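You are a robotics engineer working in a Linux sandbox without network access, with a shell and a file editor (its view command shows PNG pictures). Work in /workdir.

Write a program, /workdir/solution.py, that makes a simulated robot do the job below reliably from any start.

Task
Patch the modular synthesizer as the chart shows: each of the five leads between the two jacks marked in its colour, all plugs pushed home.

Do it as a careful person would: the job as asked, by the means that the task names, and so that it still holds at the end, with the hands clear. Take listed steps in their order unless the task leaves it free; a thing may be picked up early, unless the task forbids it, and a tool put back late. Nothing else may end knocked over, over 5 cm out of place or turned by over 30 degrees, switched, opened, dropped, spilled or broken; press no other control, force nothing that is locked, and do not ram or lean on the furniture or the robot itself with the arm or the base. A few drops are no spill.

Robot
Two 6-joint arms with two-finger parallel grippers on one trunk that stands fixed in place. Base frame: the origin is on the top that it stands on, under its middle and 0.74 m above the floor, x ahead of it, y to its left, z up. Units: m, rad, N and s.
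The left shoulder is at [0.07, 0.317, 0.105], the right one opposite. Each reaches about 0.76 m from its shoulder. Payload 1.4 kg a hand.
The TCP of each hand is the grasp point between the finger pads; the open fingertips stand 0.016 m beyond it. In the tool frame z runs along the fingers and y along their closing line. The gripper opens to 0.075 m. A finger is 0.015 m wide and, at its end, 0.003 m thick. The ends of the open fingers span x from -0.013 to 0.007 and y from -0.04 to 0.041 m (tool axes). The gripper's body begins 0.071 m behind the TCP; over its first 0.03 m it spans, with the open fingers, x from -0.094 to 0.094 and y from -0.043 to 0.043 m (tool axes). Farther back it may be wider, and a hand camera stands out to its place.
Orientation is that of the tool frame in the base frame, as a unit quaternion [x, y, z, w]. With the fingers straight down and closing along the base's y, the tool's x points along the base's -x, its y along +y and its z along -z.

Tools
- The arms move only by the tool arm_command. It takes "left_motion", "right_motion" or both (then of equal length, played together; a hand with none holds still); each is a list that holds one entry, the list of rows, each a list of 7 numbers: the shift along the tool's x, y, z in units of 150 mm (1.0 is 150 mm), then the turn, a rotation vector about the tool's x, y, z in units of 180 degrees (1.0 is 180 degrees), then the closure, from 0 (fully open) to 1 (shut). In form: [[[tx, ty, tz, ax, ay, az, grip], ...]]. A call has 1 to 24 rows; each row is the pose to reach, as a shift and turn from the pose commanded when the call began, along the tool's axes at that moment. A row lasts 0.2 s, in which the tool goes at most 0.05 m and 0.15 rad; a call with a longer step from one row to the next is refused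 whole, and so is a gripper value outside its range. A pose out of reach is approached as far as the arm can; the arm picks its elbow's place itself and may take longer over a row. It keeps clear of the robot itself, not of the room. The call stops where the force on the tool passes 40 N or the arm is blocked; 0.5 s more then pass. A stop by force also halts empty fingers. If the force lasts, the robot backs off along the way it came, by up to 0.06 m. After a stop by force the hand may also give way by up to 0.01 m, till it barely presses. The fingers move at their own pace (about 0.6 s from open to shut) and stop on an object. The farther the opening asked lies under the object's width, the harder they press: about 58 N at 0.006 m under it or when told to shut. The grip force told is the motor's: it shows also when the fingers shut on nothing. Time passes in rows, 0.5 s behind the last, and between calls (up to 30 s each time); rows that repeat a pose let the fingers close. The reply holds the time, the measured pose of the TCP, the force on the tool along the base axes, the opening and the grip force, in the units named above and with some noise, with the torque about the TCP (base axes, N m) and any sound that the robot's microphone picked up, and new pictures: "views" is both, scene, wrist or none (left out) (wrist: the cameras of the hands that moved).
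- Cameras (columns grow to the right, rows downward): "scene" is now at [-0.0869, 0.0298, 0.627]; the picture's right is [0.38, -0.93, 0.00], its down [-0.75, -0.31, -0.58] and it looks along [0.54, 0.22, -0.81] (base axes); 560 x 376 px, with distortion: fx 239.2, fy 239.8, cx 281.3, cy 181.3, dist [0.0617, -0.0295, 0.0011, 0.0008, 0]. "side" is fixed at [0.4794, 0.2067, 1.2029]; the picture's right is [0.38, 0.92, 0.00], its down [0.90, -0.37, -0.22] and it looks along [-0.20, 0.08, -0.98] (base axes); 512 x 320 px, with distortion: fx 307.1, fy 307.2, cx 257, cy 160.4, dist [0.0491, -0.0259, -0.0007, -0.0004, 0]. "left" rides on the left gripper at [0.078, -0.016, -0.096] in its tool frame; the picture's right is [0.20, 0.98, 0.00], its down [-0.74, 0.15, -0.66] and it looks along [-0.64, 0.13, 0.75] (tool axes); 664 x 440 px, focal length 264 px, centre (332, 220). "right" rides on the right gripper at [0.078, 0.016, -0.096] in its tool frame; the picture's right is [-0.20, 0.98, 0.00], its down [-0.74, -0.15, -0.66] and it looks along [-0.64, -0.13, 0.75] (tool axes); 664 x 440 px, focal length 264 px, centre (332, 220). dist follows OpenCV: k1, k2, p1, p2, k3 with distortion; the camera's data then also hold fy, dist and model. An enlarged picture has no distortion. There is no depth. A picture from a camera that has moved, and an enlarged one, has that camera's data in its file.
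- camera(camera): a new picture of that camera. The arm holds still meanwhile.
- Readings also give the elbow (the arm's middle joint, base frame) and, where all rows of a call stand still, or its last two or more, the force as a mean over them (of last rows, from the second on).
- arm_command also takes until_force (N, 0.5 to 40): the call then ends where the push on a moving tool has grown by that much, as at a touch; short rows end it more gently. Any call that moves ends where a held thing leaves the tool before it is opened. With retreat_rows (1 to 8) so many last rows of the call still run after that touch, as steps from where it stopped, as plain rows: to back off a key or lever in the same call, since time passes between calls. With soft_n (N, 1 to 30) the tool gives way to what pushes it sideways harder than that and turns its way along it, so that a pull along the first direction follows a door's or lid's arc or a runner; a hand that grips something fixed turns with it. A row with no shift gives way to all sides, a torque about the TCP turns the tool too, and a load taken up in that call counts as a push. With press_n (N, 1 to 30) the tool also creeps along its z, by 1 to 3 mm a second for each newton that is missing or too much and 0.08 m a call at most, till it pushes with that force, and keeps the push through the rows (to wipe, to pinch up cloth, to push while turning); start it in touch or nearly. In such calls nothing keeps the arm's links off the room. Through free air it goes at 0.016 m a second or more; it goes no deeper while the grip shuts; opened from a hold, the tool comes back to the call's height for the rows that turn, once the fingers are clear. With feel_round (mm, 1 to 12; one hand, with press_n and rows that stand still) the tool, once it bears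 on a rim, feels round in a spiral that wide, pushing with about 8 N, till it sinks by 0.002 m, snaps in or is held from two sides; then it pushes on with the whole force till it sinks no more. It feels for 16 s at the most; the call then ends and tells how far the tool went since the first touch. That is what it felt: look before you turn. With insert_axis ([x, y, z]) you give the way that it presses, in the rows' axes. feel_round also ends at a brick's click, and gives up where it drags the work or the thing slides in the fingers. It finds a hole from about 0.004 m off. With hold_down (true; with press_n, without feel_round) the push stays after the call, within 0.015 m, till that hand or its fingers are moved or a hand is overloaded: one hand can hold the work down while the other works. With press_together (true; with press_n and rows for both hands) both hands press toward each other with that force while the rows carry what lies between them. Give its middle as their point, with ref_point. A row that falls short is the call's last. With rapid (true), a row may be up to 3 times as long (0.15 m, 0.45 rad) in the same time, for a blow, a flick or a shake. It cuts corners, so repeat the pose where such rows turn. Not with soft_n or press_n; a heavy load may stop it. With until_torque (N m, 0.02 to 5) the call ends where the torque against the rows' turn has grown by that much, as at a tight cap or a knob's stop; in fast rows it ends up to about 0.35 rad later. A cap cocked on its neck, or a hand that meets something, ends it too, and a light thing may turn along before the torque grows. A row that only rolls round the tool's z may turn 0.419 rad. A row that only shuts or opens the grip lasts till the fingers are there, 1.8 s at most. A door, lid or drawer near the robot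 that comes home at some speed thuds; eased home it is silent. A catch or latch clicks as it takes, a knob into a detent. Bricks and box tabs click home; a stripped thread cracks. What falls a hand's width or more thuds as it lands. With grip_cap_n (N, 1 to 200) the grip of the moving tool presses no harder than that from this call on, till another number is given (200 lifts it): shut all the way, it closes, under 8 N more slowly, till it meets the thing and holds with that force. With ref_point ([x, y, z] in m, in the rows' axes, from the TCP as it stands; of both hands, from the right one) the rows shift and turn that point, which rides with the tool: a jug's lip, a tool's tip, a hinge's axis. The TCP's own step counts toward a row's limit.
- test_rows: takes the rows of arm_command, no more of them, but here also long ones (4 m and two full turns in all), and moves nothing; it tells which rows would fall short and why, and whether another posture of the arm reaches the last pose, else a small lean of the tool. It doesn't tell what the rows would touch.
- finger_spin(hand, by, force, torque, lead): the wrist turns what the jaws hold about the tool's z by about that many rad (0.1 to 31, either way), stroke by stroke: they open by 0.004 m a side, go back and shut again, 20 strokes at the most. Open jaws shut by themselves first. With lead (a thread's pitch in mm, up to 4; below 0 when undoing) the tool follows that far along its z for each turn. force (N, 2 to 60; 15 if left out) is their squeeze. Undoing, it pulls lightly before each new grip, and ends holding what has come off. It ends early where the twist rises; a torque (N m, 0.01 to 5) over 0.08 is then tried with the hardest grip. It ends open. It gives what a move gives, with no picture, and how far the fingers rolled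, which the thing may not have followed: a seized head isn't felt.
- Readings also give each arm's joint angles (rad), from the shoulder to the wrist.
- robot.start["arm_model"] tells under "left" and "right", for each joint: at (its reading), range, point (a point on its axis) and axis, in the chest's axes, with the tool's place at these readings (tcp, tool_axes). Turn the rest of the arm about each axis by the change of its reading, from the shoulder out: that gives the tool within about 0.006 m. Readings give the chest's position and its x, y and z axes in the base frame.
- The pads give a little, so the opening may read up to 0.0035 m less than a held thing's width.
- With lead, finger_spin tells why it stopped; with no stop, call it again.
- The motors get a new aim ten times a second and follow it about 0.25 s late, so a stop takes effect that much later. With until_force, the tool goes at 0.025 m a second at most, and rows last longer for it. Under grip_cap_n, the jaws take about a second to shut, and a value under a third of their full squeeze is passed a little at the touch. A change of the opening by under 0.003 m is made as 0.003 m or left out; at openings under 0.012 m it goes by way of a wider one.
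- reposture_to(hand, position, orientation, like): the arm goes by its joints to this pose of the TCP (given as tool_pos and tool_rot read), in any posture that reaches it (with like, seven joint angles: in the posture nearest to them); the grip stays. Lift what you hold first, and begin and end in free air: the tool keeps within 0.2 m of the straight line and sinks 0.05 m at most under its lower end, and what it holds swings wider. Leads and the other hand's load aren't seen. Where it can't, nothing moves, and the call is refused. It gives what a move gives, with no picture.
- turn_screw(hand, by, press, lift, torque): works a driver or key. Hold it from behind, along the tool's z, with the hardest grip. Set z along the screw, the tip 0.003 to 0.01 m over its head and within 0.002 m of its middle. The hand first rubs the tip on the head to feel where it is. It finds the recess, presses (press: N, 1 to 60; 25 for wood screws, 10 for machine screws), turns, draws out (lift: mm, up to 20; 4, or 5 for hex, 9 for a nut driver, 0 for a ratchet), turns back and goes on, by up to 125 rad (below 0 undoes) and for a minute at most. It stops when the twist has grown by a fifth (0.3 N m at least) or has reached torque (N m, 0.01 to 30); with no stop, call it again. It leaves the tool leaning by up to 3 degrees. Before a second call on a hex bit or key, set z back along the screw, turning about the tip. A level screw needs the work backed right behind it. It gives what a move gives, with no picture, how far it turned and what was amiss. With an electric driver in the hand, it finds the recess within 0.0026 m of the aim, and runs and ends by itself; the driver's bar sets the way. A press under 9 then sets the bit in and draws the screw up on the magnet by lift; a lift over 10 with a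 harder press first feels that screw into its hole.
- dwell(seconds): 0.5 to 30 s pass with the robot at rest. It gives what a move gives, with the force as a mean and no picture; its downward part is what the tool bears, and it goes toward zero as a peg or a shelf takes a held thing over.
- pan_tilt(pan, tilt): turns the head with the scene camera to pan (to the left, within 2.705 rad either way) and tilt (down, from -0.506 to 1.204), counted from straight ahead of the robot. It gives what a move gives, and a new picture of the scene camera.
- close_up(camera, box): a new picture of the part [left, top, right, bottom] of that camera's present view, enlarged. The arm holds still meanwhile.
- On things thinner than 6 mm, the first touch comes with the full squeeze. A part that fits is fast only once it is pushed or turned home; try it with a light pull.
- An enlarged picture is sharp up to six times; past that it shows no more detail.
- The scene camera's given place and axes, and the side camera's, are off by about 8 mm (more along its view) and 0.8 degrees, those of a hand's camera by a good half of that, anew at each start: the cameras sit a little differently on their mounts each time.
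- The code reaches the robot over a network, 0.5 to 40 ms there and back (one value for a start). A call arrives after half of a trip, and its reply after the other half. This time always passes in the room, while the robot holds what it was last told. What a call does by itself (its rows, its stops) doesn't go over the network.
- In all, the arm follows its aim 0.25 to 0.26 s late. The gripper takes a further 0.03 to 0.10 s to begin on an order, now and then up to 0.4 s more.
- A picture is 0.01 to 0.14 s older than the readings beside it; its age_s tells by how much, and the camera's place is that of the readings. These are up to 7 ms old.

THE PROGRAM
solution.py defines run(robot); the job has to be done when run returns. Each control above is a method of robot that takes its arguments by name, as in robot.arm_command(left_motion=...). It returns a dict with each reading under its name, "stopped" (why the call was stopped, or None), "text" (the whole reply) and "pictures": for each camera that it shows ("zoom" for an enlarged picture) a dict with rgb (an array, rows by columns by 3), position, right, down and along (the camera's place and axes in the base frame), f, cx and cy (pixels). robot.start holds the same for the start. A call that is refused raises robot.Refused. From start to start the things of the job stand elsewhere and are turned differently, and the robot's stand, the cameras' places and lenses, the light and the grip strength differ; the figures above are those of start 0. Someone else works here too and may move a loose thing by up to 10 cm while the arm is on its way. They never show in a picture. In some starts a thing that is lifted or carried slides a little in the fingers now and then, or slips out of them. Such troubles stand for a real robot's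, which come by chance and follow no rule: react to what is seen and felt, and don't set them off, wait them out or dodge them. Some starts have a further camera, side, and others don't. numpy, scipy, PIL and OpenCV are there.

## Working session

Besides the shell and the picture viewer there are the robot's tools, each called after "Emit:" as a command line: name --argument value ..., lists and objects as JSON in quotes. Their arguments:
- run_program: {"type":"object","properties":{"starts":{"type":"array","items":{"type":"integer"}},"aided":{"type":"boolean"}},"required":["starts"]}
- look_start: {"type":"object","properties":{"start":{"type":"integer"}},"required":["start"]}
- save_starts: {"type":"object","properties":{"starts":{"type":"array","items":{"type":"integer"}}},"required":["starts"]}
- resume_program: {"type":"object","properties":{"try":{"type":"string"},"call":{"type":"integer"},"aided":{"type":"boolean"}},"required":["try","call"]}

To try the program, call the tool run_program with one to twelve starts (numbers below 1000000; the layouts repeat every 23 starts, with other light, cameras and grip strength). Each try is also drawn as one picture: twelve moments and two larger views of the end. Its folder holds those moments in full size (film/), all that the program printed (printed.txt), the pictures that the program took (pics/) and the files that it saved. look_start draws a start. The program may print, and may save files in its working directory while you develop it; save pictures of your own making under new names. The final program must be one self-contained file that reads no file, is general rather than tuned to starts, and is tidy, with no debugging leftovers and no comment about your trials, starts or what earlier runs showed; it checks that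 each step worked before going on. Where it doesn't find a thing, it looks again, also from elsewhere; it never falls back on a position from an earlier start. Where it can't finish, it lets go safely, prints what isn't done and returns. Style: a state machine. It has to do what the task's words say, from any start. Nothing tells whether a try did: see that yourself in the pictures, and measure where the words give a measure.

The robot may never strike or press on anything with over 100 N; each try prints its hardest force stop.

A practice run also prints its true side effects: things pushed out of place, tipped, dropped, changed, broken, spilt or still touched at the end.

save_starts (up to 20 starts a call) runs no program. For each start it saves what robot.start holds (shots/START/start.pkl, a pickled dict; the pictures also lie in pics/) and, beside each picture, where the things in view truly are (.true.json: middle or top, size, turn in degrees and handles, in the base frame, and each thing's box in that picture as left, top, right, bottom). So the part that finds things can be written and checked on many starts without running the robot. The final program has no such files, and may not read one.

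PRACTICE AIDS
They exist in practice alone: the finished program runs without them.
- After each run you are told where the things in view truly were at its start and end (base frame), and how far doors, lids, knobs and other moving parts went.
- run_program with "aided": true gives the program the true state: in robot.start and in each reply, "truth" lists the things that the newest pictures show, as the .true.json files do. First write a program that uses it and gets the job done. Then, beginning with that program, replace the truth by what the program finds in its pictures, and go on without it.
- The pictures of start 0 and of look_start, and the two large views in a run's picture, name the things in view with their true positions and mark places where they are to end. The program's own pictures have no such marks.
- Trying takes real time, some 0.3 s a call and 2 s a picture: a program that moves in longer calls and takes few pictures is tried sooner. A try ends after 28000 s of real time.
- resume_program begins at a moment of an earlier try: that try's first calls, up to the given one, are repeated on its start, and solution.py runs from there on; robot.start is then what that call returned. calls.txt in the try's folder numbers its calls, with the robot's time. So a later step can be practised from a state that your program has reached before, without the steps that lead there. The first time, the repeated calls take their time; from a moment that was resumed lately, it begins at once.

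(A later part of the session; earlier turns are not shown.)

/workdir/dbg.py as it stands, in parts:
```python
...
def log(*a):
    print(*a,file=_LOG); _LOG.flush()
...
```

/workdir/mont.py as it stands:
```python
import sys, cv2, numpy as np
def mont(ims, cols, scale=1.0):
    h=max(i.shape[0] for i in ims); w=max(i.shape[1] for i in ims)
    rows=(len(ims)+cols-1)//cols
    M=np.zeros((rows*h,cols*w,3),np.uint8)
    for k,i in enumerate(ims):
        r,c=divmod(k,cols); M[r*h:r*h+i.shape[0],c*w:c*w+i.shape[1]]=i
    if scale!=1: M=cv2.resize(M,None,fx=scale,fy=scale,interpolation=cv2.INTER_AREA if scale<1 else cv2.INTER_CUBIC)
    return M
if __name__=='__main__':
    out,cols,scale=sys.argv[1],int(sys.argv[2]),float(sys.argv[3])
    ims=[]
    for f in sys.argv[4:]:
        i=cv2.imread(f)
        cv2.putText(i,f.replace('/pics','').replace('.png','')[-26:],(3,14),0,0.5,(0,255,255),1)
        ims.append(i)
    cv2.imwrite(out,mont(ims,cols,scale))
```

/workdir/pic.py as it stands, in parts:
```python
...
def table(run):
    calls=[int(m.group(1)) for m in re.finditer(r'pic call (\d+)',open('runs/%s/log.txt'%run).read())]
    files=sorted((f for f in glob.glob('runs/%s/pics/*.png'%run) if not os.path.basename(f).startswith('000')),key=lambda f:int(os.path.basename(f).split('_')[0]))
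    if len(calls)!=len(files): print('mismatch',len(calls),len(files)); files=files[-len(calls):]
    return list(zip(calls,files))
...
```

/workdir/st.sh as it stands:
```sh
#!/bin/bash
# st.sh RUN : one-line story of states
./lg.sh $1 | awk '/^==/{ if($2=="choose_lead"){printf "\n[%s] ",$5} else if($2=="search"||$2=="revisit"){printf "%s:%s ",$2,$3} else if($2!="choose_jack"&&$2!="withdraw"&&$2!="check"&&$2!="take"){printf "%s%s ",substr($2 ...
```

```bash
cd /workdir && cat src/f_room.py src/ff_cord.py
```

```text
# ------------------------------------------------------------------ keeping clear of things

# The hand as spheres in the tool frame: a finger (x, z, radius) and the body (x, y, z, radius).
FINGER = np.array([(0.004, 0.013, 0.003), (-0.010, 0.013, 0.003), (0.003, -0.003, 0.005), (-0.016, -0.003, 0.005),
                   (0.001, -0.028, 0.009), (-0.030, -0.028, 0.009), (0.000, -0.056, 0.013), (-0.048, -0.054, 0.013),
                   (-0.082, -0.072, 0.012)])
BODY = np.array([(x, y, -0.094, 0.023) for x in (-0.012, -0.070) for y in (-0.022, 0.022)]
                + [(-0.044, 0, -0.125, 0.042), (-0.044, 0, -0.166, 0.038)])
TABLE = (np.array([-0.08, -0.38]), np.array([0.53, 0.95]))
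BENCH = (np.array([0.508, -0.2, -1.0]), np.array([2.0, 2.0, 0.135]))
KNOB_ROW, CORD_ZONE, CORD_LENGTH, BRUSH = 0.078, 0.13, 0.36, 0.005


def hand_spheres(arm, pose, opening):
    """Centres and radii of the spheres that cover a hand; the eight at the fingertips come first."""
    fingers = [(x, side * (opening / 2 + r), z, r) for x, z, r in FINGER for side in (-1, 1)]
    camera = [(*arm.mount.p, 0.017), (*(arm.mount.p + BODY[-2, :3]) / 2, 0.012)]
    spheres = np.r_[fingers, BODY, camera]
    return pose.out(spheres[:, :3]), spheres[:, 3]


class Cord:
    """The cord from a hand at `pose` to the lead's other end, which is `fixed` if that plug is seated.

    `winding` is the angle by which it is wound round the fingers.
    """

    def __init__(self, kin, pose, end, fixed, winding):
        self.kin, self.pose, self.end, self.fixed, self.winding = kin, pose, end, fixed, winding

    def moved(self, pose):
        turn = self.kin.facing(pose) - self.kin.facing(self.pose)
        orbit = wrap(bearing(self.end - pose.p) - bearing(self.end - self.pose.p))
        return Cord(self.kin, pose, self.end, self.fixed, self.winding + turn - orbit)

    def strain(self, held):
        """By how much the cord is drawn out beyond a safe length."""
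        plug = held.moved(self.pose)
        way = self.end - plug.point(PLUG_LENGTH)
        bends = np.arccos(np.clip([-plug.axis @ unit(way), -unit(way)[2]], -1, 1))
        wound = max(abs(self.winding) - 1.0 - 2.1 * abs(held.axis[0]), 0)
        needed = np.linalg.norm(way) + 0.018 * np.sum(bends - np.sin(bends)) + 0.03 * wound
        return self.fixed * max(needed - 0.8 * CORD_LENGTH, 0)


class Room:
    """Where the synthesizer, the chart and the seated plugs are, and how far the arms keep from them."""

    def __init__(self, arms):
        self.arms = arms
        self.panel = self.chart = None
        self.seated = {}

    def as_seen(self, panel):
        """The room, with the synthesizer and the chart moved to where a hand sees the panel."""
        room = copy(self)
        room.panel, room.chart = panel, panel * self.panel.inverse() * self.chart
        return room

    def shift(self, delta):
        self.panel, self.chart = self.panel.shifted(delta), self.chart.shifted(delta)

    def jack_point(self, jack, height=0.0):
        return self.panel.out(jack_place(jack) + UP * height)

    def free_jacks(self):
        return [jack for jack in JACKS if jack not in self.seated]

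    def level_at(self, point):
        """The height of what lies under a point."""
        x, y, _ = self.panel.into(point)
        return PANEL_Z if CASE_X[0] < x < CASE_X[1] and abs(y) < CASE_Y and point[2] > PANEL_Z - 0.008 else 0.0

    def chart_distance(self, points):
        return box_distance(self.chart.into(points), [-0.3, -0.216, -0.2], [0.17, 0.216, 0.006])

    def case_distance(self, points):
        return box_distance(self.panel.into(points), [CASE_X[0], -CASE_Y, -1.0], [CASE_X[1], CASE_Y, 0.002])

    def intrusion(self, plug):
        """How far, and which way, a plug that lies beside the case seems to be inside it."""
        if self.level_at(plug.middle):
            return np.zeros(3)
        ends = np.array([plug.point(SHAFT_LENGTH), plug.point(0.062)])
        normal = unit([(self.case_distance(plug.middle + step) - self.case_distance(plug.middle - step)) * (step[2] == 0)
                       for step in 0.001 * np.eye(3)])
        return -normal * max(BARREL_RADIUS - self.case_distance(ends).min(), 0)

    def cord_distance(self, points):
        """The distance to the space over the panel that the cords of seated plugs may fill."""
        if not self.seated:
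            return np.ones(len(points))
        places = np.array([jack_place(jack) for jack in self.seated])
        low, high = places.min(axis=0) - 0.06, places.max(axis=0) + [0.06, 0.06, CORD_ZONE]
        return box_distance(self.panel.into(points), low, high)

    def overhang(self, arm, pose):
        """How nearly the hand's camera is straight over seated plugs, where their cords rise."""
        offsets = [(self.jack_point(jack) - pose.out(arm.mount.p))[:2] for jack in self.seated]
        return sum(max(1 - np.linalg.norm(offset) / 0.07, 0) for offset in offsets)

    def may_hook(self, arm, pose):
        """Whether the hand's body or camera is so near that the loop of a patched cord could lie over it."""
        points, radii = hand_spheres(arm, pose, 0.0)
        spans = Counter()
        for jack, colour in self.seated.items():
            spans[colour] += np.linalg.norm(points - self.jack_point(jack, 0.045), axis=1)[-8:] - radii[-8:]
        return any(span.min() < CORD_LENGTH + 0.04 for colour, span in spans.items()
                   if list(self.seated.values()).count(colour) == 2)

    def distance(self, points, ignore=None):
        """The distance to the nearest thing that stands on the table or beside it."""
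        distances = [box_distance(points, *BENCH), rod_distance(points, 0 * UP, UP) - 0.04]
        if self.panel is not None:
            local = self.panel.into(points)
            knobs = box_distance(local, [KNOB_ROW - 0.011, -0.135, 0], [KNOB_ROW + 0.011, 0.135, 0.015])
            distances += [knobs, self.chart_distance(points)]
            distances += [rod_distance(local, jack_place(jack), jack_place(jack) + 0.04 * UP) - BARREL_RADIUS
                          for jack in self.seated if jack != ignore]
        return np.min(distances, axis=0)

    def in_sight(self, eye, places, height):
        """Which places lie on the table (height 0) or the panel, with neither chart nor case in front of them."""
        def crosses(frame, low, high):
            a, b = frame.into(eye), frame.into(places)
            share = a[2] / np.where(b[..., 2] == a[2], 1e-9, a[2] - b[..., 2])
            at = (a + share[..., None] * (b - a))[..., :2]
            return (share > 0) & (share < 1.15) & np.all((at > low) & (at < high), axis=-1)

        on_case = crosses(self.panel, [CASE_X[0], -CASE_Y], [CASE_X[1], CASE_Y])
        if height:
            return on_case
        on_table = np.all((places[..., :2] > TABLE[0]) & (places[..., :2] < TABLE[1]), axis=-1)
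        return on_table & ~on_case & ~crosses(self.chart, [-0.13, -0.2], [0.16, 0.2])

    def loose_plugs(self, view, colour, centre, half, known=None):
        """The plugs of a colour that lie about within `half` of `centre`, or near a `known` one; the clearest first."""
        def apart(plug, point):
            return np.linalg.norm(np.cross(point - plug.middle, unit(plug.middle - view.pose.p)))

        plugs = [plug for height in (0.0, PANEL_Z) for plug in
                 lying_plugs(view, colour, centre, half, height, lambda p: self.in_sight(view.pose.p, p, height))]
        if known is not None:
            plugs.append(tracked_plug(view, known, self.level_at(known.middle)))
        standing = [self.jack_point(jack, 0.0175) for jack in self.seated if self.seated[jack] == colour]
        loose = []
        for plug in sorted(plugs, key=lambda p: -p.score):
            if plug.score > 0.45 and self.case_distance(plug.middle) > -0.02 \
                    and all(apart(plug, point) > 0.022 + 0.015 * plug.axis[2] ** 2 for point in standing) \
                    and all(apart(plug, other.middle) > 0.012 for other in loose):
                loose.append(plug)
        return loose

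    def clutter(self, view, colour):
        """Places on the table where a picture shows leads of other colours."""
        places = grid(*(np.arange(low, high, 0.004) for low, high in zip(*TABLE)))
        pixels = view.project(places)
        others = sum(member for other, member in colour_maps(view).items() if other != colour)
        return places[(view.sample(others, pixels) > 0.5) & view.inside(pixels) & self.in_sight(view.pose.p, places, 0)]

    def clearance(self, arm, pose, opening, held=None, touching=False, ignore=None, reach=0.0):
        """The least gap between the arm at this pose and anything else; negative if its slack is less than `reach`.

        `held` is a plug in the tool frame. With `touching`, the fingertips may rest on the table or the panel,
        and brush a side of the case.
        """
        if arm.kin.slack(pose) < reach:
            return -1.0
        _, elbow, fore, wrist = arm.kin.links(arm.kin.joints(pose))
        motor = wrist + 0.072 * unit(np.cross(wrist - fore, np.cross(UP, wrist - arm.kin.base)))
        points, radii = hand_spheres(arm, pose, opening)
        points, radii = np.r_[points, np.linspace(fore, elbow, 5), [motor]], np.r_[radii, np.full(6, 0.037)]
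        if held is not None:
            points = np.r_[points, pose.out([held.tip, held.middle, held.point(PLUG_LENGTH)])]
            radii = np.r_[radii, 0.003, BARREL_RADIUS, 0.003]
        ground = points[:, 2].copy() if self.panel is None else np.minimum(points[:, 2], self.case_distance(points))
        if touching:
            ground[:8] = 1.0 if self.level_at(pose.p) else self.case_distance(points[:8]) + BRUSH
        gaps = [ground, self.distance(points, ignore)]
        for other in self.arms:
            if other is not arm:
                joints = [*other.kin.links(other.kin.joints(other.pose)), other.pose.p]
                gaps += [rod_distance(points, a, b) - 0.08 for a, b in zip(joints, joints[1:])]
        return float((np.min(gaps, axis=0) - radii).min())

    def route(self, arm, goal, held=None, cord=None):
        """Poses that lead from the arm's aim to the goal with the most room, and the least gap on the way."""
        kin, start = arm.kin, arm.kin.eased(arm.aim, 0.0) or arm.pose

        def raised(pose, height, reach):
            offset = (pose.p - kin.base) * [1, 1, 0]
            p = kin.base + unit(offset) * np.clip(np.linalg.norm(offset), 0.2 * (reach < 1), reach)
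            return kin.eased(Pose(p + UP * max(height, pose.p[2]), pose.R), 0.07)

        options = [[]]
        for height in (0.11, 0.16, 0.21, 0.27):
            first, last = raised(start, height, 1.0), raised(goal, height, 1.0)
            options += [[first], [first, last], [first, raised(start, height, 0.27), raised(goal, height, 0.27), last]]
        best = (np.inf, None, -1.0)
        for vias in options:
            if all(via is not None for via in vias):
                path = kin.sweep([start, *vias, goal])
                cost, least, trailing = 0.0, np.inf, cord
                for before, pose in zip([start] + path, path):
                    points, radii = hand_spheres(arm, pose, arm.jaws)
                    swept = np.linalg.norm(points - hand_spheres(arm, before, arm.jaws)[0], axis=1)
                    gap = max(self.clearance(arm, pose, arm.jaws, held), -0.05)
                    among_cords = np.clip(1 - (self.cord_distance(points) - radii) / 0.02, 0, 2)
                    trailing = trailing and trailing.moved(pose)
                    taut = trailing.strain(held) if trailing else 0.0
                    tight = 600 * max(0.025 - gap, 0) + 8000 * max(0.008 - gap, 0)
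                    cost += swept.max() * (1 + tight + 400 * taut) + 6 * (swept * among_cords).max()
                    least = min(least, gap)
                    if cost > best[0]:
                        break
                else:
                    best = (cost, path, least)
        return best[1:]


# ------------------------------------------------------------------ tracing cords

# A cord is traced in steps of this length, each of which may bend aside in these ways.
CORD_STEP = 0.006
BENDS = np.array([size * heading(turn)[:2] for size, count in ((0, 1), (0.22, 6), (0.48, 10), (0.8, 12))
                  for turn in np.linspace(0, 2 * np.pi, count, endpoint=False)])
# The outline (x, y, z) of the nearly shut fingers in the tool frame.
SHUT_FINGERS = [(x, side * y, z) for x, y, z in ((0.0, 0.01, 0.016), (0.012, 0.04, -0.07), (-0.03, 0.045, -0.09)) for side in (-1, 1)]


class CordView:
    """A hand's picture as evidence of where cords run; `panel` is where that picture shows the panel."""

    def __init__(self, room, arm, view, panel):
        self.room, self.view = room, view
        self.members = {colour: cv2.GaussianBlur(member, (0, 0), 1.0) for colour, member in colour_maps(view).items()}
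        self.bare = 1 - np.minimum(cv2.dilate(sum(self.members.values()), np.ones((3, 3))), 1)
        cv2.fillConvexPoly(self.bare, cv2.convexHull(view.project((view.pose * arm.mount.inverse()).out(SHUT_FINGERS)).astype(np.int32)), 0)
        view.pose = room.panel * panel.inverse() * view.pose

    def support(self, colour, points, ways):
        """How much the picture speaks for a cord through these points, or against it."""
        view, member = self.view, self.members[colour]
        across = np.cross(ways, unit(points - view.pose.p))
        middle, *flanks = (view.project(points + k * 0.005 * unit(across)) for k in (0, -1, 1))
        ridge = view.sample(member, middle) - 0.45 * sum(view.sample(member, flank) for flank in flanks)
        hidden = (points[..., 2] < PANEL_Z) & self.room.in_sight(view.pose.p, points, PANEL_Z)
        return (ridge * np.linalg.norm(across, axis=-1) - 0.25 * view.sample(self.bare, middle)) * view.inside(middle) * ~hidden


def traced_cord(room, views, jack, length):
    """Points along the cord of a seated plug, as far as the views bear them out; found by a beam search."""
    starts = room.jack_point(jack, PLUG_LENGTH - SHAFT_LENGTH) + grid(*[[-0.002, 0, 0.002]] * 2).reshape(-1, 1, 3)
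    paths, gains = starts + np.outer([-CORD_STEP, 0], UP), np.zeros((len(starts), 1))
    for _ in range(int(length / CORD_STEP)):
        way = unit(paths[:, -1] - paths[:, -2])
        side = unit(np.cross(way, [0.6, 0.7, 0.4]))
        ways = unit(way[:, None] + BENDS @ np.stack([side, np.cross(way, side)], 1))
        points = paths[:, -1:] + CORD_STEP * ways
        support = np.mean([view.support(room.seated[jack], points, ways) for view in views], axis=0)
        again = np.linalg.norm(points[:, :, None] - paths[:, None, :-3], axis=3).min(axis=2, initial=1.0) < 0.005
        sunk = np.minimum(room.case_distance(points), points[..., 2]) < -0.003
        gain = gains[:, -1:] + support * ~again - 0.12 - 0.4 * np.sum(BENDS ** 2, axis=1) - sunk
        order = np.argsort(-gain, axis=None)
        cells = np.round(np.concatenate([points / 0.003, ways / 0.4], 2).reshape(-1, 6)[order])
        i, j = np.unravel_index(order[np.sort(np.unique(cells, axis=0, return_index=True)[1])[:300]], gain.shape)
        paths, gains = np.concatenate([paths[i], points[i, j, None]], 1), np.c_[gains[i], gain[i, j]]
    return paths[0, 1:2 + gains[0].argmax()]
```

```bash
cd /workdir && cat s2.sh pic.py t47.py; for s in 115 116 124; do echo == $s; ./s2.sh 054_start$s | head -30; done
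```

```text
#!/bin/bash
./st.sh $1 | sed 's/search://g; s/appr clos/ac/g; s/alig ente regr pres lift/OK/g; s/ carr / /g; s/reco lift/rl/g' | tr '\n' ' ' | sed 's/ \+/ /g'; echo
# pic.py cols scale RUN:call[,call..] ...  -> v/a.png with the first picture at or after each call
import sys,glob,re,cv2,os
from mont import mont
def table(run):
    calls=[int(m.group(1)) for m in re.finditer(r'pic call (\d+)',open('runs/%s/log.txt'%run).read())]
    files=sorted((f for f in glob.glob('runs/%s/pics/*.png'%run) if not os.path.basename(f).startswith('000')),key=lambda f:int(os.path.basename(f).split('_')[0]))
    if len(calls)!=len(files): print('mismatch',len(calls),len(files)); files=files[-len(calls):]
    return list(zip(calls,files))
if __name__=='__main__':
    ims=[]
    for a in sys.argv[3:]:
        run,cs=a.split(':'); T=table(run)
        for c in cs.split(','):
            k,f=next((k,f) for k,f in T if k>=int(c)); i=cv2.imread(f); print(k,f)
            cv2.putText(i,'%s c%d'%(run[-7:],k),(3,22),0,0.8,(0,255,255),2); ims.append(i)
    cv2.imwrite('v/a.png',mont(ims,int(sys.argv[1]),float(sys.argv[2])))
import sys,cv2,glob
from mont import mont
from pic import table
ims=[]
for d in sys.argv[3:]:
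    run=d.split('/')[-1]
    L=open(d+'/log.txt').read().split('\n== ')
    b=[b for b in L if b.startswith('inspect')][-1]; call=int(b.split()[3])
    c,f=next((c,f) for c,f in table(run) if c>call and f.endswith('zoom.png')); i=cv2.imread(f)
    cv2.putText(i,d[-7:]+' c%d'%c,(3,22),0,0.8,(0,255,255),2); ims.append(i)
cv2.imwrite('v/a.png',mont(ims,int(sys.argv[1]),float(sys.argv[2])))
== 115
surv [6] yellow ac turn26 turn47 take57 OK [87] yellow ac turn103 turn122 take141 OK [171] purple ac lay_183 appr ac turn222 turn240 lay_240 appr ac lay_263 appr ac turn293 turn323 take341 OK [373] purple ac turn392 turn415 take462 OK [492] green ac turn515 turn546 take561 OK [593] green ac turn626 turn661 take692 OK [727] blue ac turn745 turn794 take814 OK [850] blue ac turn883 turn908 take928 OK [959] red ac turn1000 turn1030 take1043 OK [1074] red ac turn1103 <<the plug has slipped>> rl [1149] insp [1155] red ac turn1201 turn1225 take1253 OK [1284] insp [1298] tidy fini 
== 116
surv [4] yellow ac turn25 turn48 take56 OK [86] yellow ac turn101 turn122 take140 OK [171] purple ac lay_183 ac turn221 turn246 take265 alig ente feel regr pres lift [303] purple ac turn332 turn360 take400 OK [434] green ac turn459 turn488 take503 OK [535] green ac lay_566 ac turn607 turn655 take687 OK [716] blue ac turn732 <<row 1 : the held thing left >> rl [737] insp [748] blue ac turn769 turn808 take828 OK [861] blue ac turn885 turn920 take940 OK [979] red ac turn1018 turn1045 take1058 OK [1092] red appr red ac turn1149 turn1188 take1215 OK [1246] insp [1260] tidy haul lift [1350] insp [1381] tidy fini 
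== 124
surv [4] yellow ac turn23 turn46 take53 OK [83] yellow ac lay_98 ac turn119 turn142 take162 OK [194] purple ac lay_206 ac turn250 turn278 take295 OK [326] purple ac turn348 turn377 take419 alig ente feel regr pres lift [462] green ac turn490 turn518 take534 OK [565] green appr ac turn608 turn633 take651 OK [681] blue ac lay_712 ac turn758 turn802 take821 OK [851] blue ac turn874 turn912 take932 OK [962] red ac turn984 turn1013 take1026 OK [1057] red ac turn1083 turn1108 take1124 OK [1154] insp [1172] tidy haul lift [1252] insp [1276] tidy haul lift [1350] insp [1372] tidy haul lift [1446] insp [1469] tidy haul lift [1553] insp [1574] tidy haul lift [1657] insp [1679] tidy haul lift [1762] insp [1784] tidy haul lift [1870] insp [1897] fini 
```

```bash
cd /workdir && cat dbg.py; cat exp/full.py; cat resm.sh; cat t69.py; ls runs/054_start115 | head -100 | tr '\n' ' '
```

```text
np.set_printoptions(precision=4,suppress=True,linewidth=220)
_LOG=open('log.txt','w')
def log(*a):
    print(*a,file=_LOG); _LOG.flush()
def things(r,name): return [t for t in r.get('truth',[]) if t['name']==name]
def extra(a): return [l.replace('hand out of reach, approached as far as the arm can','OOR')[:130] for l in a.reply['text'].split('\n') if not l.startswith(('left_','right_','chest','head ','time','stops so far')) and 'joints allow' not in l]
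def say(a,tag=''):
    log('   ',a.side[0],tag,'t%.1f'%a.reply['time'],'p',a.pose.p.round(3),'z',a.pose.R[:,2].round(2),'f%d'%np.degrees(bearing(a.pose.R[:,0])),'err',np.round((a.pose.p-a.aim.p)*1e3,1),'F',np.array(a.reply[a.side+'_contact_force']),'o',a.opening,a.reply[a.side+'_grip_force'],*extra(a))
def true_panel(c,yaw):
    R=exp_rot(UP*np.radians(yaw+90)); return Pose(np.array([c[0],c[1],PANEL_Z])+R@[-0.028,0,0],R)
def ps(p): return None if p is None else '%s %s ax%s dir%d pitch%d s%.2f'%(p.colour,p.middle.round(4),p.axis.round(2),np.degrees(bearing(p.axis)),np.degrees(pitch_in_hand(p)),p.score)
_N=[0]; _LIMIT=[2000]
class Spy:
    def __init__(s,r): s.r=r; s.start=r.start; s.Refused=r.Refused; s.time=0
    def __getattr__(s,n):
        def f(**k):
            if _N[0]>_LIMIT[0]: raise SystemError('call budget')
            rep=getattr(s.r,n)(**k); _N[0]+=1; s.time=rep.get('time',s.time)
            for c,p in (rep.get('pictures') or {}).items():
                log('      pic call',_N[0],n,k.get('camera',''),*[(t['name'][0],t['centre'],t['tilt']) for t in rep.get('truth',[]) if 'plug' in t['name'] and t['name'].startswith(str(_JOB[0].colour if _JOB else ''))])
            return rep
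        return f
_JOB=[]
def _wrap(owner,name,show):
    f=owner[name] if isinstance(owner,dict) else getattr(owner,name)
    def g(*a,**k):
        r=f(*a,**k); show(r,*a,**k); return r
    g.__name__=name
    if isinstance(owner,dict): owner[name]=g
    else: setattr(owner,name,g)
_wrap(Arm,'follow',lambda r,a,*x,**k: say(a,'T' if k.get('turn')==0.145 else ''))
_wrap(Room,'loose_plugs',lambda r,*a,**k: log('      loose',[ps(p) for p in r]))
_wrap(Room,'route',lambda r,*a,**k: log('      route',r[0] and len(r[0]),'gap %.3f'%r[1],'top %.2f'%max(p.p[2] for p in r[0] or [a[2]])))
_wrap(globals(),'held_plug',lambda r,*a,**k: log('      held',ps(r),'tip',r.tip))
_wrap(globals(),'fit_panel',lambda r,*a,**k: log('      panel',r[0].p,np.degrees(log_rot(r[0].R)).round(1),len(r[1]),*([{k:round(float(v),2) for k,v in r[1].items()}] if len(a[2])==15 and a[3]==0.01 and _JOB[0].room.seated else [])))
_wrap(globals(),'best_drop',lambda r,*a,**k: log('      drop',r and ps(a[2].moved(r))))
_wrap(globals(),'best_pivot',lambda r,*a,**k: log('      pivot',r and (r.spot.round(3),'push',int(np.degrees(bearing(r.push))),'slant',int(np.degrees(r.slant)),np.degrees(r.leans).round(),'L%.3f'%r.length,'strain %.3f w%d'%(a[3].moved(r.pose(0,-0.022)).strain(a[2]),np.degrees(a[3].moved(r.pose(0,-0.022)).winding)))))
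_wrap(globals(),'best_stance',lambda r,*a,**k: log('      stance',a[5],'r%.3f'%a[1].kin.radius(a[2].out(jack_place(a[5]))),'pitch%d'%np.degrees(pitch_in_hand(a[3])),'%.2f'%r[0],r[1] is not None and int(np.degrees(bearing(r[1][:,0])))))
_wrap(globals(),'standing_plug',lambda r,*a,**k: log('      standing',a[3],'rise %.4f s%.2f'%(r.rise,r.score)))
_wrap(Job,'tip_over_jack',lambda r,j: log('      tip',(r*1e3).round(1),'tilt',np.degrees((j.left.pose.R@j.held.axis)@j.panel.R)[:2].round(1),'k%.1f'%(j.farther[2]*1e3)))
_wrap(Arm,'settle',lambda r,a: log('      settle'))
_wrap(globals(),'lookout',lambda r,*a: log('      lookout',a[2].round(2),r and r.p.round(2)))
_wrap(Arm,'reaches',lambda r,*a: r or log('      unreachable'))
_wrap(Job,'choose_grip',lambda r,j,*a,**k: log('      grip',r and (j.grip.arm.side,j.grip.to_insert,j.grip.at,np.round(np.array(j.grip.gaps)*1e3).tolist(),ps(j.grip.plug),j.grip.pose.R[:,2].round(2),int(np.degrees(bearing(j.grip.pose.R[:,0]))))))
import pickle,io,base64,zlib,types
class _P(pickle.Pickler):
    def persistent_id(s,o):
        if isinstance(o,Spy): return 'robot'
        if isinstance(o,type) and globals().get(o.__name__) is o and o.__name__ in _OWN: return o.__name__
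        if isinstance(o,np.ndarray) and o.size>50000: return 'big'
_OWN=('Job','Arm','Head','Room','Pose','View','Plug','Kinematics','Cord','Grip')
def snapshot(job,name):
    b=io.BytesIO(); _P(b).dump((job,name,_N[0])); open('state_%d_%s.pkl'%(_N[0],name),'wb').write(b.getvalue())
def restore(robot,blob):
    spy=Spy(robot); spy.time=robot.start.get('time',0)
    class U(pickle.Unpickler):
        def persistent_load(s,i): return spy if i=='robot' else None if i=='big' else globals()[i]
    job,name,_N[0]=U(io.BytesIO(zlib.decompress(base64.b64decode(blob)))).load(); _JOB[:]=[job]
    for a in job.room.arms: a.__dict__.setdefault('calibrated',False)
    for k in ('shunned_rots','shunned_spots','tried_points'): job.__dict__.setdefault(k,[])
    job.__dict__.setdefault('hauls',Counter())
    return job,getattr(job,name)
def drive(job,state,until=None,hook=None,calls=1500):
    _JOB[:]=[job]; _LIMIT[0]=_N[0]+calls
    while state:
        snapshot(job,state.__name__)
        log('==',state.__name__,job.colour,'call',_N[0],'t%.0f'%job.robot.time)
        name=state.__name__; t0=__import__('time').process_time()
        try: state=state()
        except (Hitch,job.robot.Refused) as e:
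            t='SNAG' if isinstance(e,Snag) else str(e).replace('stopped in ','').replace('(left hand)','')
            log('HITCH',t); state=job.after(e)
        t0=__import__('time').process_time()-t0
        if t0>4: log('      cpu %.0f'%t0)
        if hook: hook(job,name)
        if until and until(job,name): break
    print('seated',len(job.room.seated),'home',len(job.home),'hitches',sum(job.hitches.values()))
def peek(job,name):
    if name=='lift_clear':
        job.head.look(job.room.panel.out([0.03,0,0.04]),0.24)
def jac(kin,q):
    p=kin.tool(q); J=np.zeros((6,6))
    for i in range(6):
        d=kin.tool(q+1e-5*np.eye(6)[i]); J[:,i]=np.r_[d.p-p.p,log_rot(d.R@p.R.T)]/1e-5
    return J
def jlog(a):
    q=np.array(a.reply[a.side+'_joint angles'])[[0,1,3,4,5,6]]; qm=a.kin.joints(a.pose); qc=a.kin.joints(a.aim)
    tau=jac(a.kin,qm).T@np.r_[a.force,a.reply[a.side+'_moment']]
    log('      J dq',((qc-qm)*1e3).round(1),'tau',tau.round(2),'M',a.reply[a.side+'_moment'],'qerr',((q-qm)*1e3).round(0))
_wrap(Job,'meet_case',lambda r,j,p,w: log('      wall %.1f slant %d'%((r.spot-p.spot)@p.push*1e3,np.degrees(r.slant))))
_wrap(Job,'room_near',lambda r,j,a,p: r is j.room or log('      drift',((j.room.panel.into(p)-r.panel.into(p))*1e3).round(0)))
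_wrap(globals(),'fingers_offset',lambda r,*a: log('      fingers',r is not None and (r*1e3).round(1)))
def _cords(r,j,d):
    pickle.dump({k:v for k,v in r.items()},open('cords_%d.pkl'%_N[0],'wb'))
    log('      cords',*['%s%s n%d r%.3f'%(j.room.seated[k][0],k,len(c),min(j.left.kin.radius(p)+(p[2]>FOOT_HEIGHT) for p in c)) for k,c in r.items()])
_wrap(Job,'trace_cords',_cords)
_wrap(globals(),'best_haul',lambda r,*a: log('      haul',r[0] and (r[0].point.round(3),r[0].plug.axis.round(2),np.round(np.array(r[0].gaps)*1e3),r[0].pose.R[:,2].round(2),int(np.degrees(bearing(r[0].pose.R[:,0]))),len(r[1]),r[1][-1].p.round(3),int(np.degrees(bearing(r[1][-1].R[:,0]))))))
def run(robot):
    job=Job(Spy(robot)); drive(job,job.survey,hook=peek,until=lambda j,n: sum(j.hitches.values())>=22 or j.setbacks>14,calls=2800); job.report()
#!/bin/bash
# resm.sh EXP RUN:CALL ... : resume program for several moments (picks the snapshot by the robot's time)
cd /workdir
e=$1; shift
cat src/*.py dbg.py > solution.py
python3 - "$@" >> solution.py <<'P'
import glob,zlib,base64,sys,os,re
B={}
for a in sys.argv[1:]:
    run,call=a.split(':')
    f=sorted(glob.glob('runs/%s/state_%s_*.pkl'%(run,call)),key=os.path.getmtime)[-1]
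    t=[float(l.split()[1]) for l in open('runs/%s/calls.txt'%run) if l.split() and l.split()[0]==call][0]
    print(f,t,file=sys.stderr); B[t]=base64.b64encode(zlib.compress(open(f,'rb').read()))
print('BLOBS=%r'%B)
print("def resumed(robot): return restore(robot,BLOBS[min(BLOBS,key=lambda t:abs(t-robot.start['time']))])")
P
cat exp/$e.py >> solution.py
python3 -m py_compile solution.py
from dev import *
import os,time
for run in sys.argv[1:]:
  for f in sorted(glob.glob('runs/%s/state_*_haul.pkl'%run),key=lambda f:int(os.path.basename(f).split('_')[1])):
    call=int(os.path.basename(f).split('_')[1]); job=snap(run,call,'haul'); room=job.room; arm=job.left
    if not os.path.exists('runs/%s/cords_%d.pkl'%(run,call)): continue
    cords=pickle.load(open('runs/%s/cords_%d.pkl'%(run,call),'rb'))
    jack=min(cords,key=lambda j:np.linalg.norm(cords[j]-job.grip.point,axis=1).min()); cord=cords[jack]
    L=open('runs/%s/log.txt'%run).read().split('== haul')
    seg=[s for s in L if ' call %d '%call in s[:30]][0].split('\n==')[0]
    print(run,call,'foul',job.grip.fouling_cost(cord,job.grip.pose.R[None]),'afloat',job.grip.afloat(room),'MISS' if ' o 0.0 ' in seg else 'caught',job.grip.point.round(3))
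    if job.hauls.get('foot'): continue
    side = np.sign(jack_place(jack)[1] + 0.4 * room.panel.into(cord[-1])[1])
    place = room.panel.out([0.0, side * (CASE_Y + 0.06), -PANEL_Z])
    t=time.time(); g,way=best_haul(room,arm,cords,{jack:partial(dragging_goals,room,place)},[])
    if g: print('     k',np.argmin(np.linalg.norm(cord-g.point,axis=1)),g.point.round(3),g.pose.R[:,2].round(2),int(np.degrees(bearing(g.pose.R[:,0]))),g.gaps[0],g.fouling_cost(cord,g.pose.R[None]),'->',way[-1].p.round(3),'%.1fs'%(time.time()-t))
calls.txt cords_1351.pkl film film.png log.txt pics printed.txt solution.py state_0_survey.pkl state_1000_turn_plug.pkl state_102_choose_jack.pkl state_1030_carry.pkl state_1030_turn_plug.pkl state_103_turn_plug.pkl state_1043_take_aim.pkl state_1045_align.pkl state_1049_enter.pkl state_1053_check.pkl state_1055_regrip.pkl state_1059_press.pkl state_1065_check.pkl state_1067_lift_clear.pkl state_1067_withdraw.pkl state_1074_choose_lead.pkl state_1074_search.pkl state_1079_approach.pkl state_1093_close_in.pkl state_1097_take.pkl state_1102_choose_jack.pkl state_1103_turn_plug.pkl state_1142_recover.pkl state_1143_lift_clear.pkl state_1149_choose_lead.pkl state_1149_inspect.pkl state_1155_choose_lead.pkl state_1155_search.pkl state_1171_approach.pkl state_1191_close_in.pkl state_1195_take.pkl state_1200_choose_jack.pkl state_1201_turn_plug.pkl state_1225_carry.pkl state_1225_turn_plug.pkl state_122_carry.pkl state_122_turn_plug.pkl state_1253_take_aim.pkl state_1255_align.pkl state_1259_enter.pkl state_1263_check.pkl state_1265_regrip.pkl state_1269_press.pkl state_1276_check.pkl state_1278_lift_clear.pkl state_1278_withdraw.pkl state_1284_choose_lead.pkl state_1284_inspect.pkl state_1298_choose_lead.pkl state_1298_tidy.pkl state_1351_finish.pkl state_141_take_aim.pkl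 state_143_align.pkl state_147_enter.pkl state_151_check.pkl state_153_regrip.pkl state_157_press.pkl state_163_check.pkl state_165_lift_clear.pkl state_165_withdraw.pkl state_171_choose_lead.pkl state_171_search.pkl state_172_approach.pkl state_175_close_in.pkl state_179_take.pkl state_17_close_in.pkl state_183_lay_down.pkl state_193_approach.pkl state_211_approach.pkl state_213_close_in.pkl state_217_take.pkl state_21_take.pkl state_221_choose_jack.pkl state_222_turn_plug.pkl state_240_lay_down.pkl state_240_turn_plug.pkl state_247_approach.pkl state_251_approach.pkl state_255_close_in.pkl state_259_take.pkl state_25_choose_jack.pkl state_263_lay_down.pkl state_26_turn_plug.pkl state_270_approach.pkl state_279_approach.pkl state_283_close_in.pkl state_287_take.pkl state_292_choose_jack.pkl state_293_turn_plug.pkl state_323_carry.pkl state_323_turn_plug.pkl state_341_take_aim.pkl 
```

```bash
cd /workdir && python3 pic.py 4 0.72 054_start115:171,492,727,1290 054_start116:171,434,716,1252 054_start124:194,462,681,1160
```

```text
171 runs/054_start115/pics/198_zoom.png
492 runs/054_start115/pics/537_zoom.png
727 runs/054_start115/pics/779_zoom.png
1298 runs/054_start115/pics/1360_zoom.png
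171 runs/054_start116/pics/198_zoom.png
434 runs/054_start116/pics/477_zoom.png
716 runs/054_start116/pics/768_zoom.png
1260 runs/054_start116/pics/1322_zoom.png
194 runs/054_start124/pics/224_zoom.png
462 runs/054_start124/pics/506_zoom.png
681 runs/054_start124/pics/732_zoom.png
1172 runs/054_start124/pics/1233_zoom.png
```

View /workdir/v/a.png

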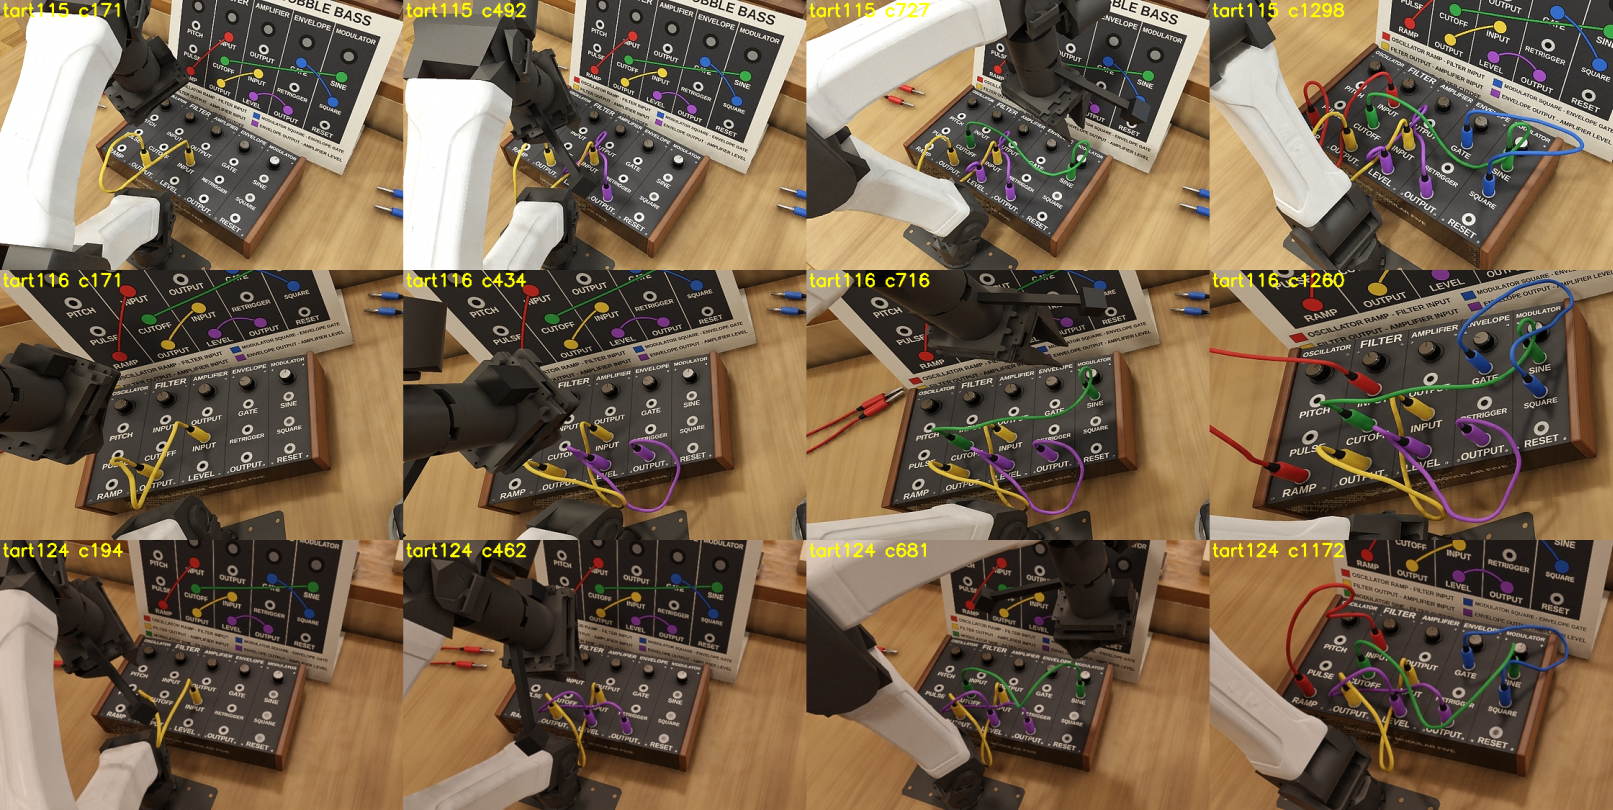

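```bash
cd /workdir && cat > t70.py <<'E'
import sys,cv2,glob,re
from mont import mont
from pic import table
ims=[]
for d in sys.argv[4:]:
    run=d.split('/')[-1]
    L=open(d+'/log.txt').read().split('\n== ')
    col=sys.argv[3]
    idx=[i for i,b in enumerate(L) if b.startswith('withdraw '+col)]
    if len(idx)<2: continue
    b=L[idx[1]+1]; call=int(re.findall(r'pic call (\d+)',b)[-1])
    st=[l for bb in L[:idx[1]] for l in bb.split('\n') if 'stance' in l][-2]
    print(run,call,st)
    c,f=next((c,f) for c,f in table(run) if c>=call and f.endswith('zoom.png')); i=cv2.imread(f)
    cv2.putText(i,d[-7:]+' c%d'%c,(3,30),0,1.1,(0,255,255),2); ims.append(i)
cv2.imwrite('v/a.png',mont(ims,int(sys.argv[1]),float(sys.argv[2])))
E
python3 t70.py 6 0.55 yellow runs/048_* runs/054_*
```

```text
048_start100 1731       stance (4, 1) r0.196 pitch5 0.00 55
048_start102 172       stance (1, 2) r0.093 pitch-1 1.08 -153
048_start105 190       stance (1, 2) r0.117 pitch3 0.61 139
048_start106 188       stance (1, 2) r0.091 pitch-2 1.66 -130
048_start109 174       stance (1, 2) r0.135 pitch5 0.56 156
048_start111 208       stance (1, 2) r0.093 pitch-1 1.00 -174
048_start94 163       stance (1, 2) r0.108 pitch-1 0.67 107
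048_start95 242       stance (1, 2) r0.115 pitch3 0.45 106
048_start96 234       stance (1, 2) r0.096 pitch-1 0.83 -156
048_start97 179       stance (1, 2) r0.114 pitch0 0.73 -122
048_start98 195       stance (1, 2) r0.099 pitch-1 0.85 -130
048_start99 183       stance (1, 2) r0.095 pitch-1 0.81 -174
054_start115 171       stance (1, 2) r0.123 pitch3 0.59 155
054_start116 171       stance (1, 2) r0.114 pitch1 0.59 143
054_start122 187       stance (1, 2) r0.091 pitch-1 1.35 -173
054_start124 194       stance (1, 2) r0.104 pitch0 0.80 -132
054_start126 172       stance (1, 2) r0.095 pitch-2 0.89 -135
054_start127 204       stance (1, 2) r0.105 pitch0 0.74 -160
054_start130 251       stance (1, 2) r0.114 pitch1 0.53 139
054_start131 186       stance (1, 2) r0.106 pitch0 0.76 -137
054_start133 178       stance (1, 2) r0.111 pitch-1 0.71 -133
054_start135 191       stance (1, 2) r0.090 pitch0 1.06 -163
054_start136 186       stance (1, 2) r0.102 pitch0 0.99 -129
054_start137 312       stance (1, 2) r0.115 pitch3 0.50 108
```

View /workdir/v/a.png

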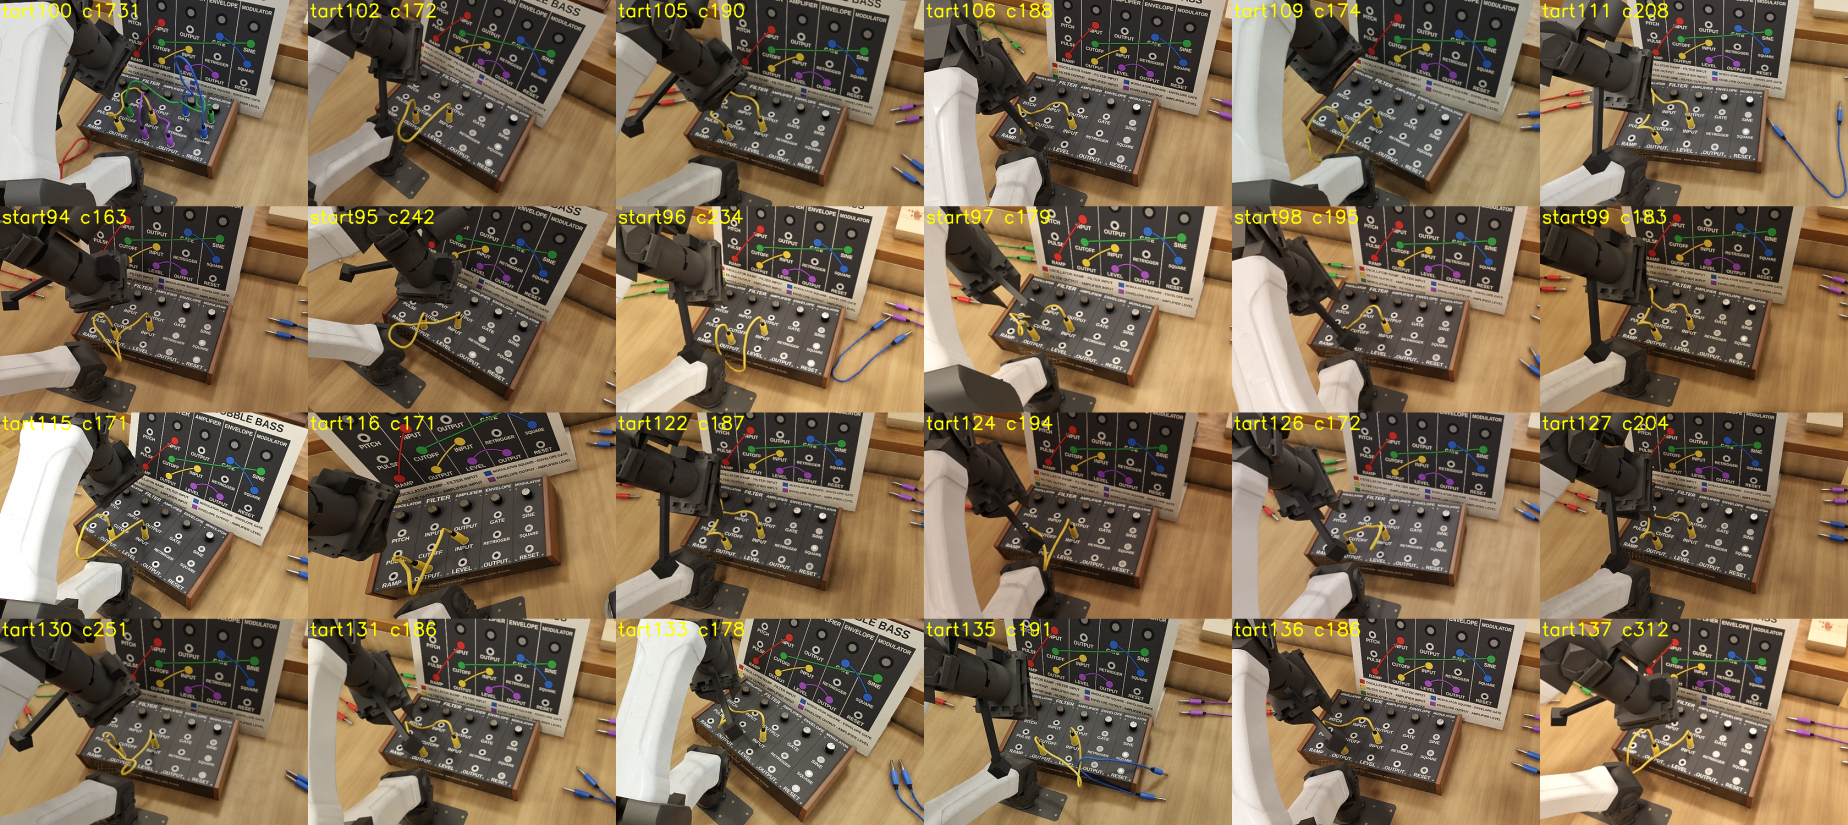

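```bash
cd /workdir && ls runs/054_start115/film runs/054_start116/film; for r in runs/048_* runs/054_*; do echo $r $(grep -h "cords " $r/log.txt | grep -v "^==" | tail -1 | grep -o "[ypr](., .) n[0-9]* r[0-9.]*" | tr '\n' ' ') hauls $(grep -c "^== haul" $r/log.txt); done
```

```text
runs/054_start115/film:
00_0s.png
01_48s.png
02_93s.png
03_132s.png
04_205s.png
05_314s.png
06_480s.png
07_624s.png
08_771s.png
09_902s.png
10_1109s.png
11_1306s.png

runs/054_start116/film:
00_0s.png
01_45s.png
02_89s.png
03_143s.png
04_222s.png
05_350s.png
06_484s.png
07_628s.png
08_772s.png
09_951s.png
10_1172s.png
11_1403s.png
runs/048_start100 y(1, 2) n2 r0.140 y(2, 1) n4 r0.165 r(0, 2) n34 r0.160 p(2, 2) n24 r0.123 r(1, 0) n34 r0.160 p(3, 2) n28 r0.133 hauls 3
runs/048_start102 y(1, 2) n30 r0.093 y(2, 1) n11 r0.157 r(0, 2) n33 r0.109 p(2, 2) n34 r0.120 r(1, 0) n34 r0.183 p(3, 2) n5 r0.164 hauls 5
runs/048_start105 y(1, 2) n4 r0.108 y(2, 1) n4 r0.171 r(0, 2) n30 r0.116 p(2, 2) n34 r0.135 r(1, 0) n34 r0.195 p(3, 2) n34 r0.177 hauls 0
runs/048_start106 y(1, 2) n31 r0.082 y(2, 1) n2 r0.142 r(0, 2) n28 r0.124 p(2, 2) n34 r0.098 r(1, 0) n30 r0.160 p(3, 2) n34 r0.085 hauls 0
runs/048_start109 y(1, 2) n31 r0.101 y(2, 1) n34 r0.092 r(0, 2) n34 r0.193 p(2, 2) n34 r0.088 r(1, 0) n34 r0.215 p(3, 2) n34 r0.100 hauls 2
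runs/048_start111 y(1, 2) n3 r0.099 y(2, 1) n3 r0.171 r(0, 2) n34 r0.092 p(2, 2) n34 r0.092 r(1, 0) n34 r0.154 p(3, 2) n34 r0.128 hauls 1
runs/048_start94 y(1, 2) n34 r0.082 y(2, 1) n3 r0.181 r(0, 2) n34 r0.114 p(2, 2) n34 r0.146 r(1, 0) n34 r0.188 p(3, 2) n34 r0.192 hauls 0
runs/048_start95 y(1, 2) n34 r0.120 y(2, 1) n34 r0.141 r(0, 2) n34 r0.116 p(2, 2) n34 r0.151 r(1, 0) n34 r0.187 p(3, 2) n34 r0.197 hauls 2
runs/048_start96 y(1, 2) n34 r0.063 y(2, 1) n4 r0.166 r(0, 2) n34 r0.117 p(2, 2) n34 r0.118 r(1, 0) n34 r0.194 p(3, 2) n34 r0.112 hauls 1
runs/048_start97 y(1, 2) n4 r0.117 y(2, 1) n2 r0.149 r(0, 2) n13 r0.162 p(2, 2) n34 r0.081 r(1, 0) n4 r0.201 p(3, 2) n34 r0.100 hauls 1
runs/048_start98 y(1, 2) n30 r0.084 y(2, 1) n1 r0.150 r(0, 2) n34 r0.140 p(2, 2) n34 r0.075 r(1, 0) n34 r0.167 p(3, 2) n30 r0.121 hauls 0
runs/048_start99 y(1, 2) n33 r0.094 y(2, 1) n34 r0.156 p(2, 2) n34 r0.165 r(1, 0) n34 r0.187 p(3, 2) n34 r0.220 hauls 7
runs/054_start115 y(1, 2) n23 r0.072 y(2, 1) n20 r0.079 r(0, 2) n34 r0.097 p(2, 2) n34 r0.086 r(1, 0) n34 r0.096 p(3, 2) n34 r0.105 hauls 0
runs/054_start116 y(1, 2) n6 r0.110 y(2, 1) n25 r0.047 r(0, 2) n34 r0.161 p(2, 2) n34 r0.090 r(1, 0) n29 r0.202 p(3, 2) n34 r0.090 hauls 1
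runs/054_start122 y(1, 2) n30 r0.084 y(2, 1) n24 r0.159 r(0, 2) n27 r0.095 p(2, 2) n34 r0.137 r(1, 0) n30 r0.166 p(3, 2) n34 r0.187 hauls 0
runs/054_start124 y(1, 2) n27 r0.066 y(2, 1) n28 r0.052 r(0, 2) n34 r0.140 p(2, 2) n34 r0.100 r(1, 0) n34 r0.170 p(3, 2) n34 r0.110 hauls 7
runs/054_start126 y(1, 2) n4 r0.101 y(2, 1) n1 r0.152 r(0, 2) n34 r0.130 p(2, 2) n34 r0.108 r(1, 0) n30 r0.175 p(3, 2) n34 r0.125 hauls 0
runs/054_start127 y(1, 2) n30 r0.095 y(2, 1) n34 r0.165 r(0, 2) n34 r0.113 p(2, 2) n34 r0.132 r(1, 0) n34 r0.113 p(3, 2) n34 r0.175 hauls 0
runs/054_start130 y(1, 2) n5 r0.125 y(2, 1) n29 r0.083 r(0, 2) n34 r0.154 p(2, 2) n34 r0.107 r(1, 0) n34 r0.206 p(3, 2) n34 r0.126 hauls 0
runs/054_start131 y(1, 2) n19 r0.099 y(2, 1) n34 r0.099 r(0, 2) n34 r0.135 p(2, 2) n32 r0.099 r(1, 0) n34 r0.135 p(3, 2) n33 r0.099 hauls 0
runs/054_start133 y(1, 2) n4 r0.112 y(2, 1) n4 r0.155 r(0, 2) n34 r0.142 p(2, 2) n34 r0.111 r(1, 0) n34 r0.144 p(3, 2) n34 r0.136 hauls 0
runs/054_start135 y(1, 2) n4 r0.099 y(2, 1) n2 r0.166 r(0, 2) n28 r0.104 p(2, 2) n34 r0.100 r(1, 0) n29 r0.167 p(3, 2) n34 r0.101 hauls 4
runs/054_start136 y(1, 2) n30 r0.091 y(2, 1) n34 r0.141 r(0, 2) n34 r0.077 p(2, 2) n34 r0.102 r(1, 0) n34 r0.079 p(3, 2) n34 r0.121 hauls 0
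runs/054_start137 y(1, 2) n5 r0.123 y(2, 1) n3 r0.187 r(0, 2) n26 r0.125 p(2, 2) n34 r0.137 r(1, 0) n28 r0.193 p(3, 2) n34 r0.136 hauls 0
```

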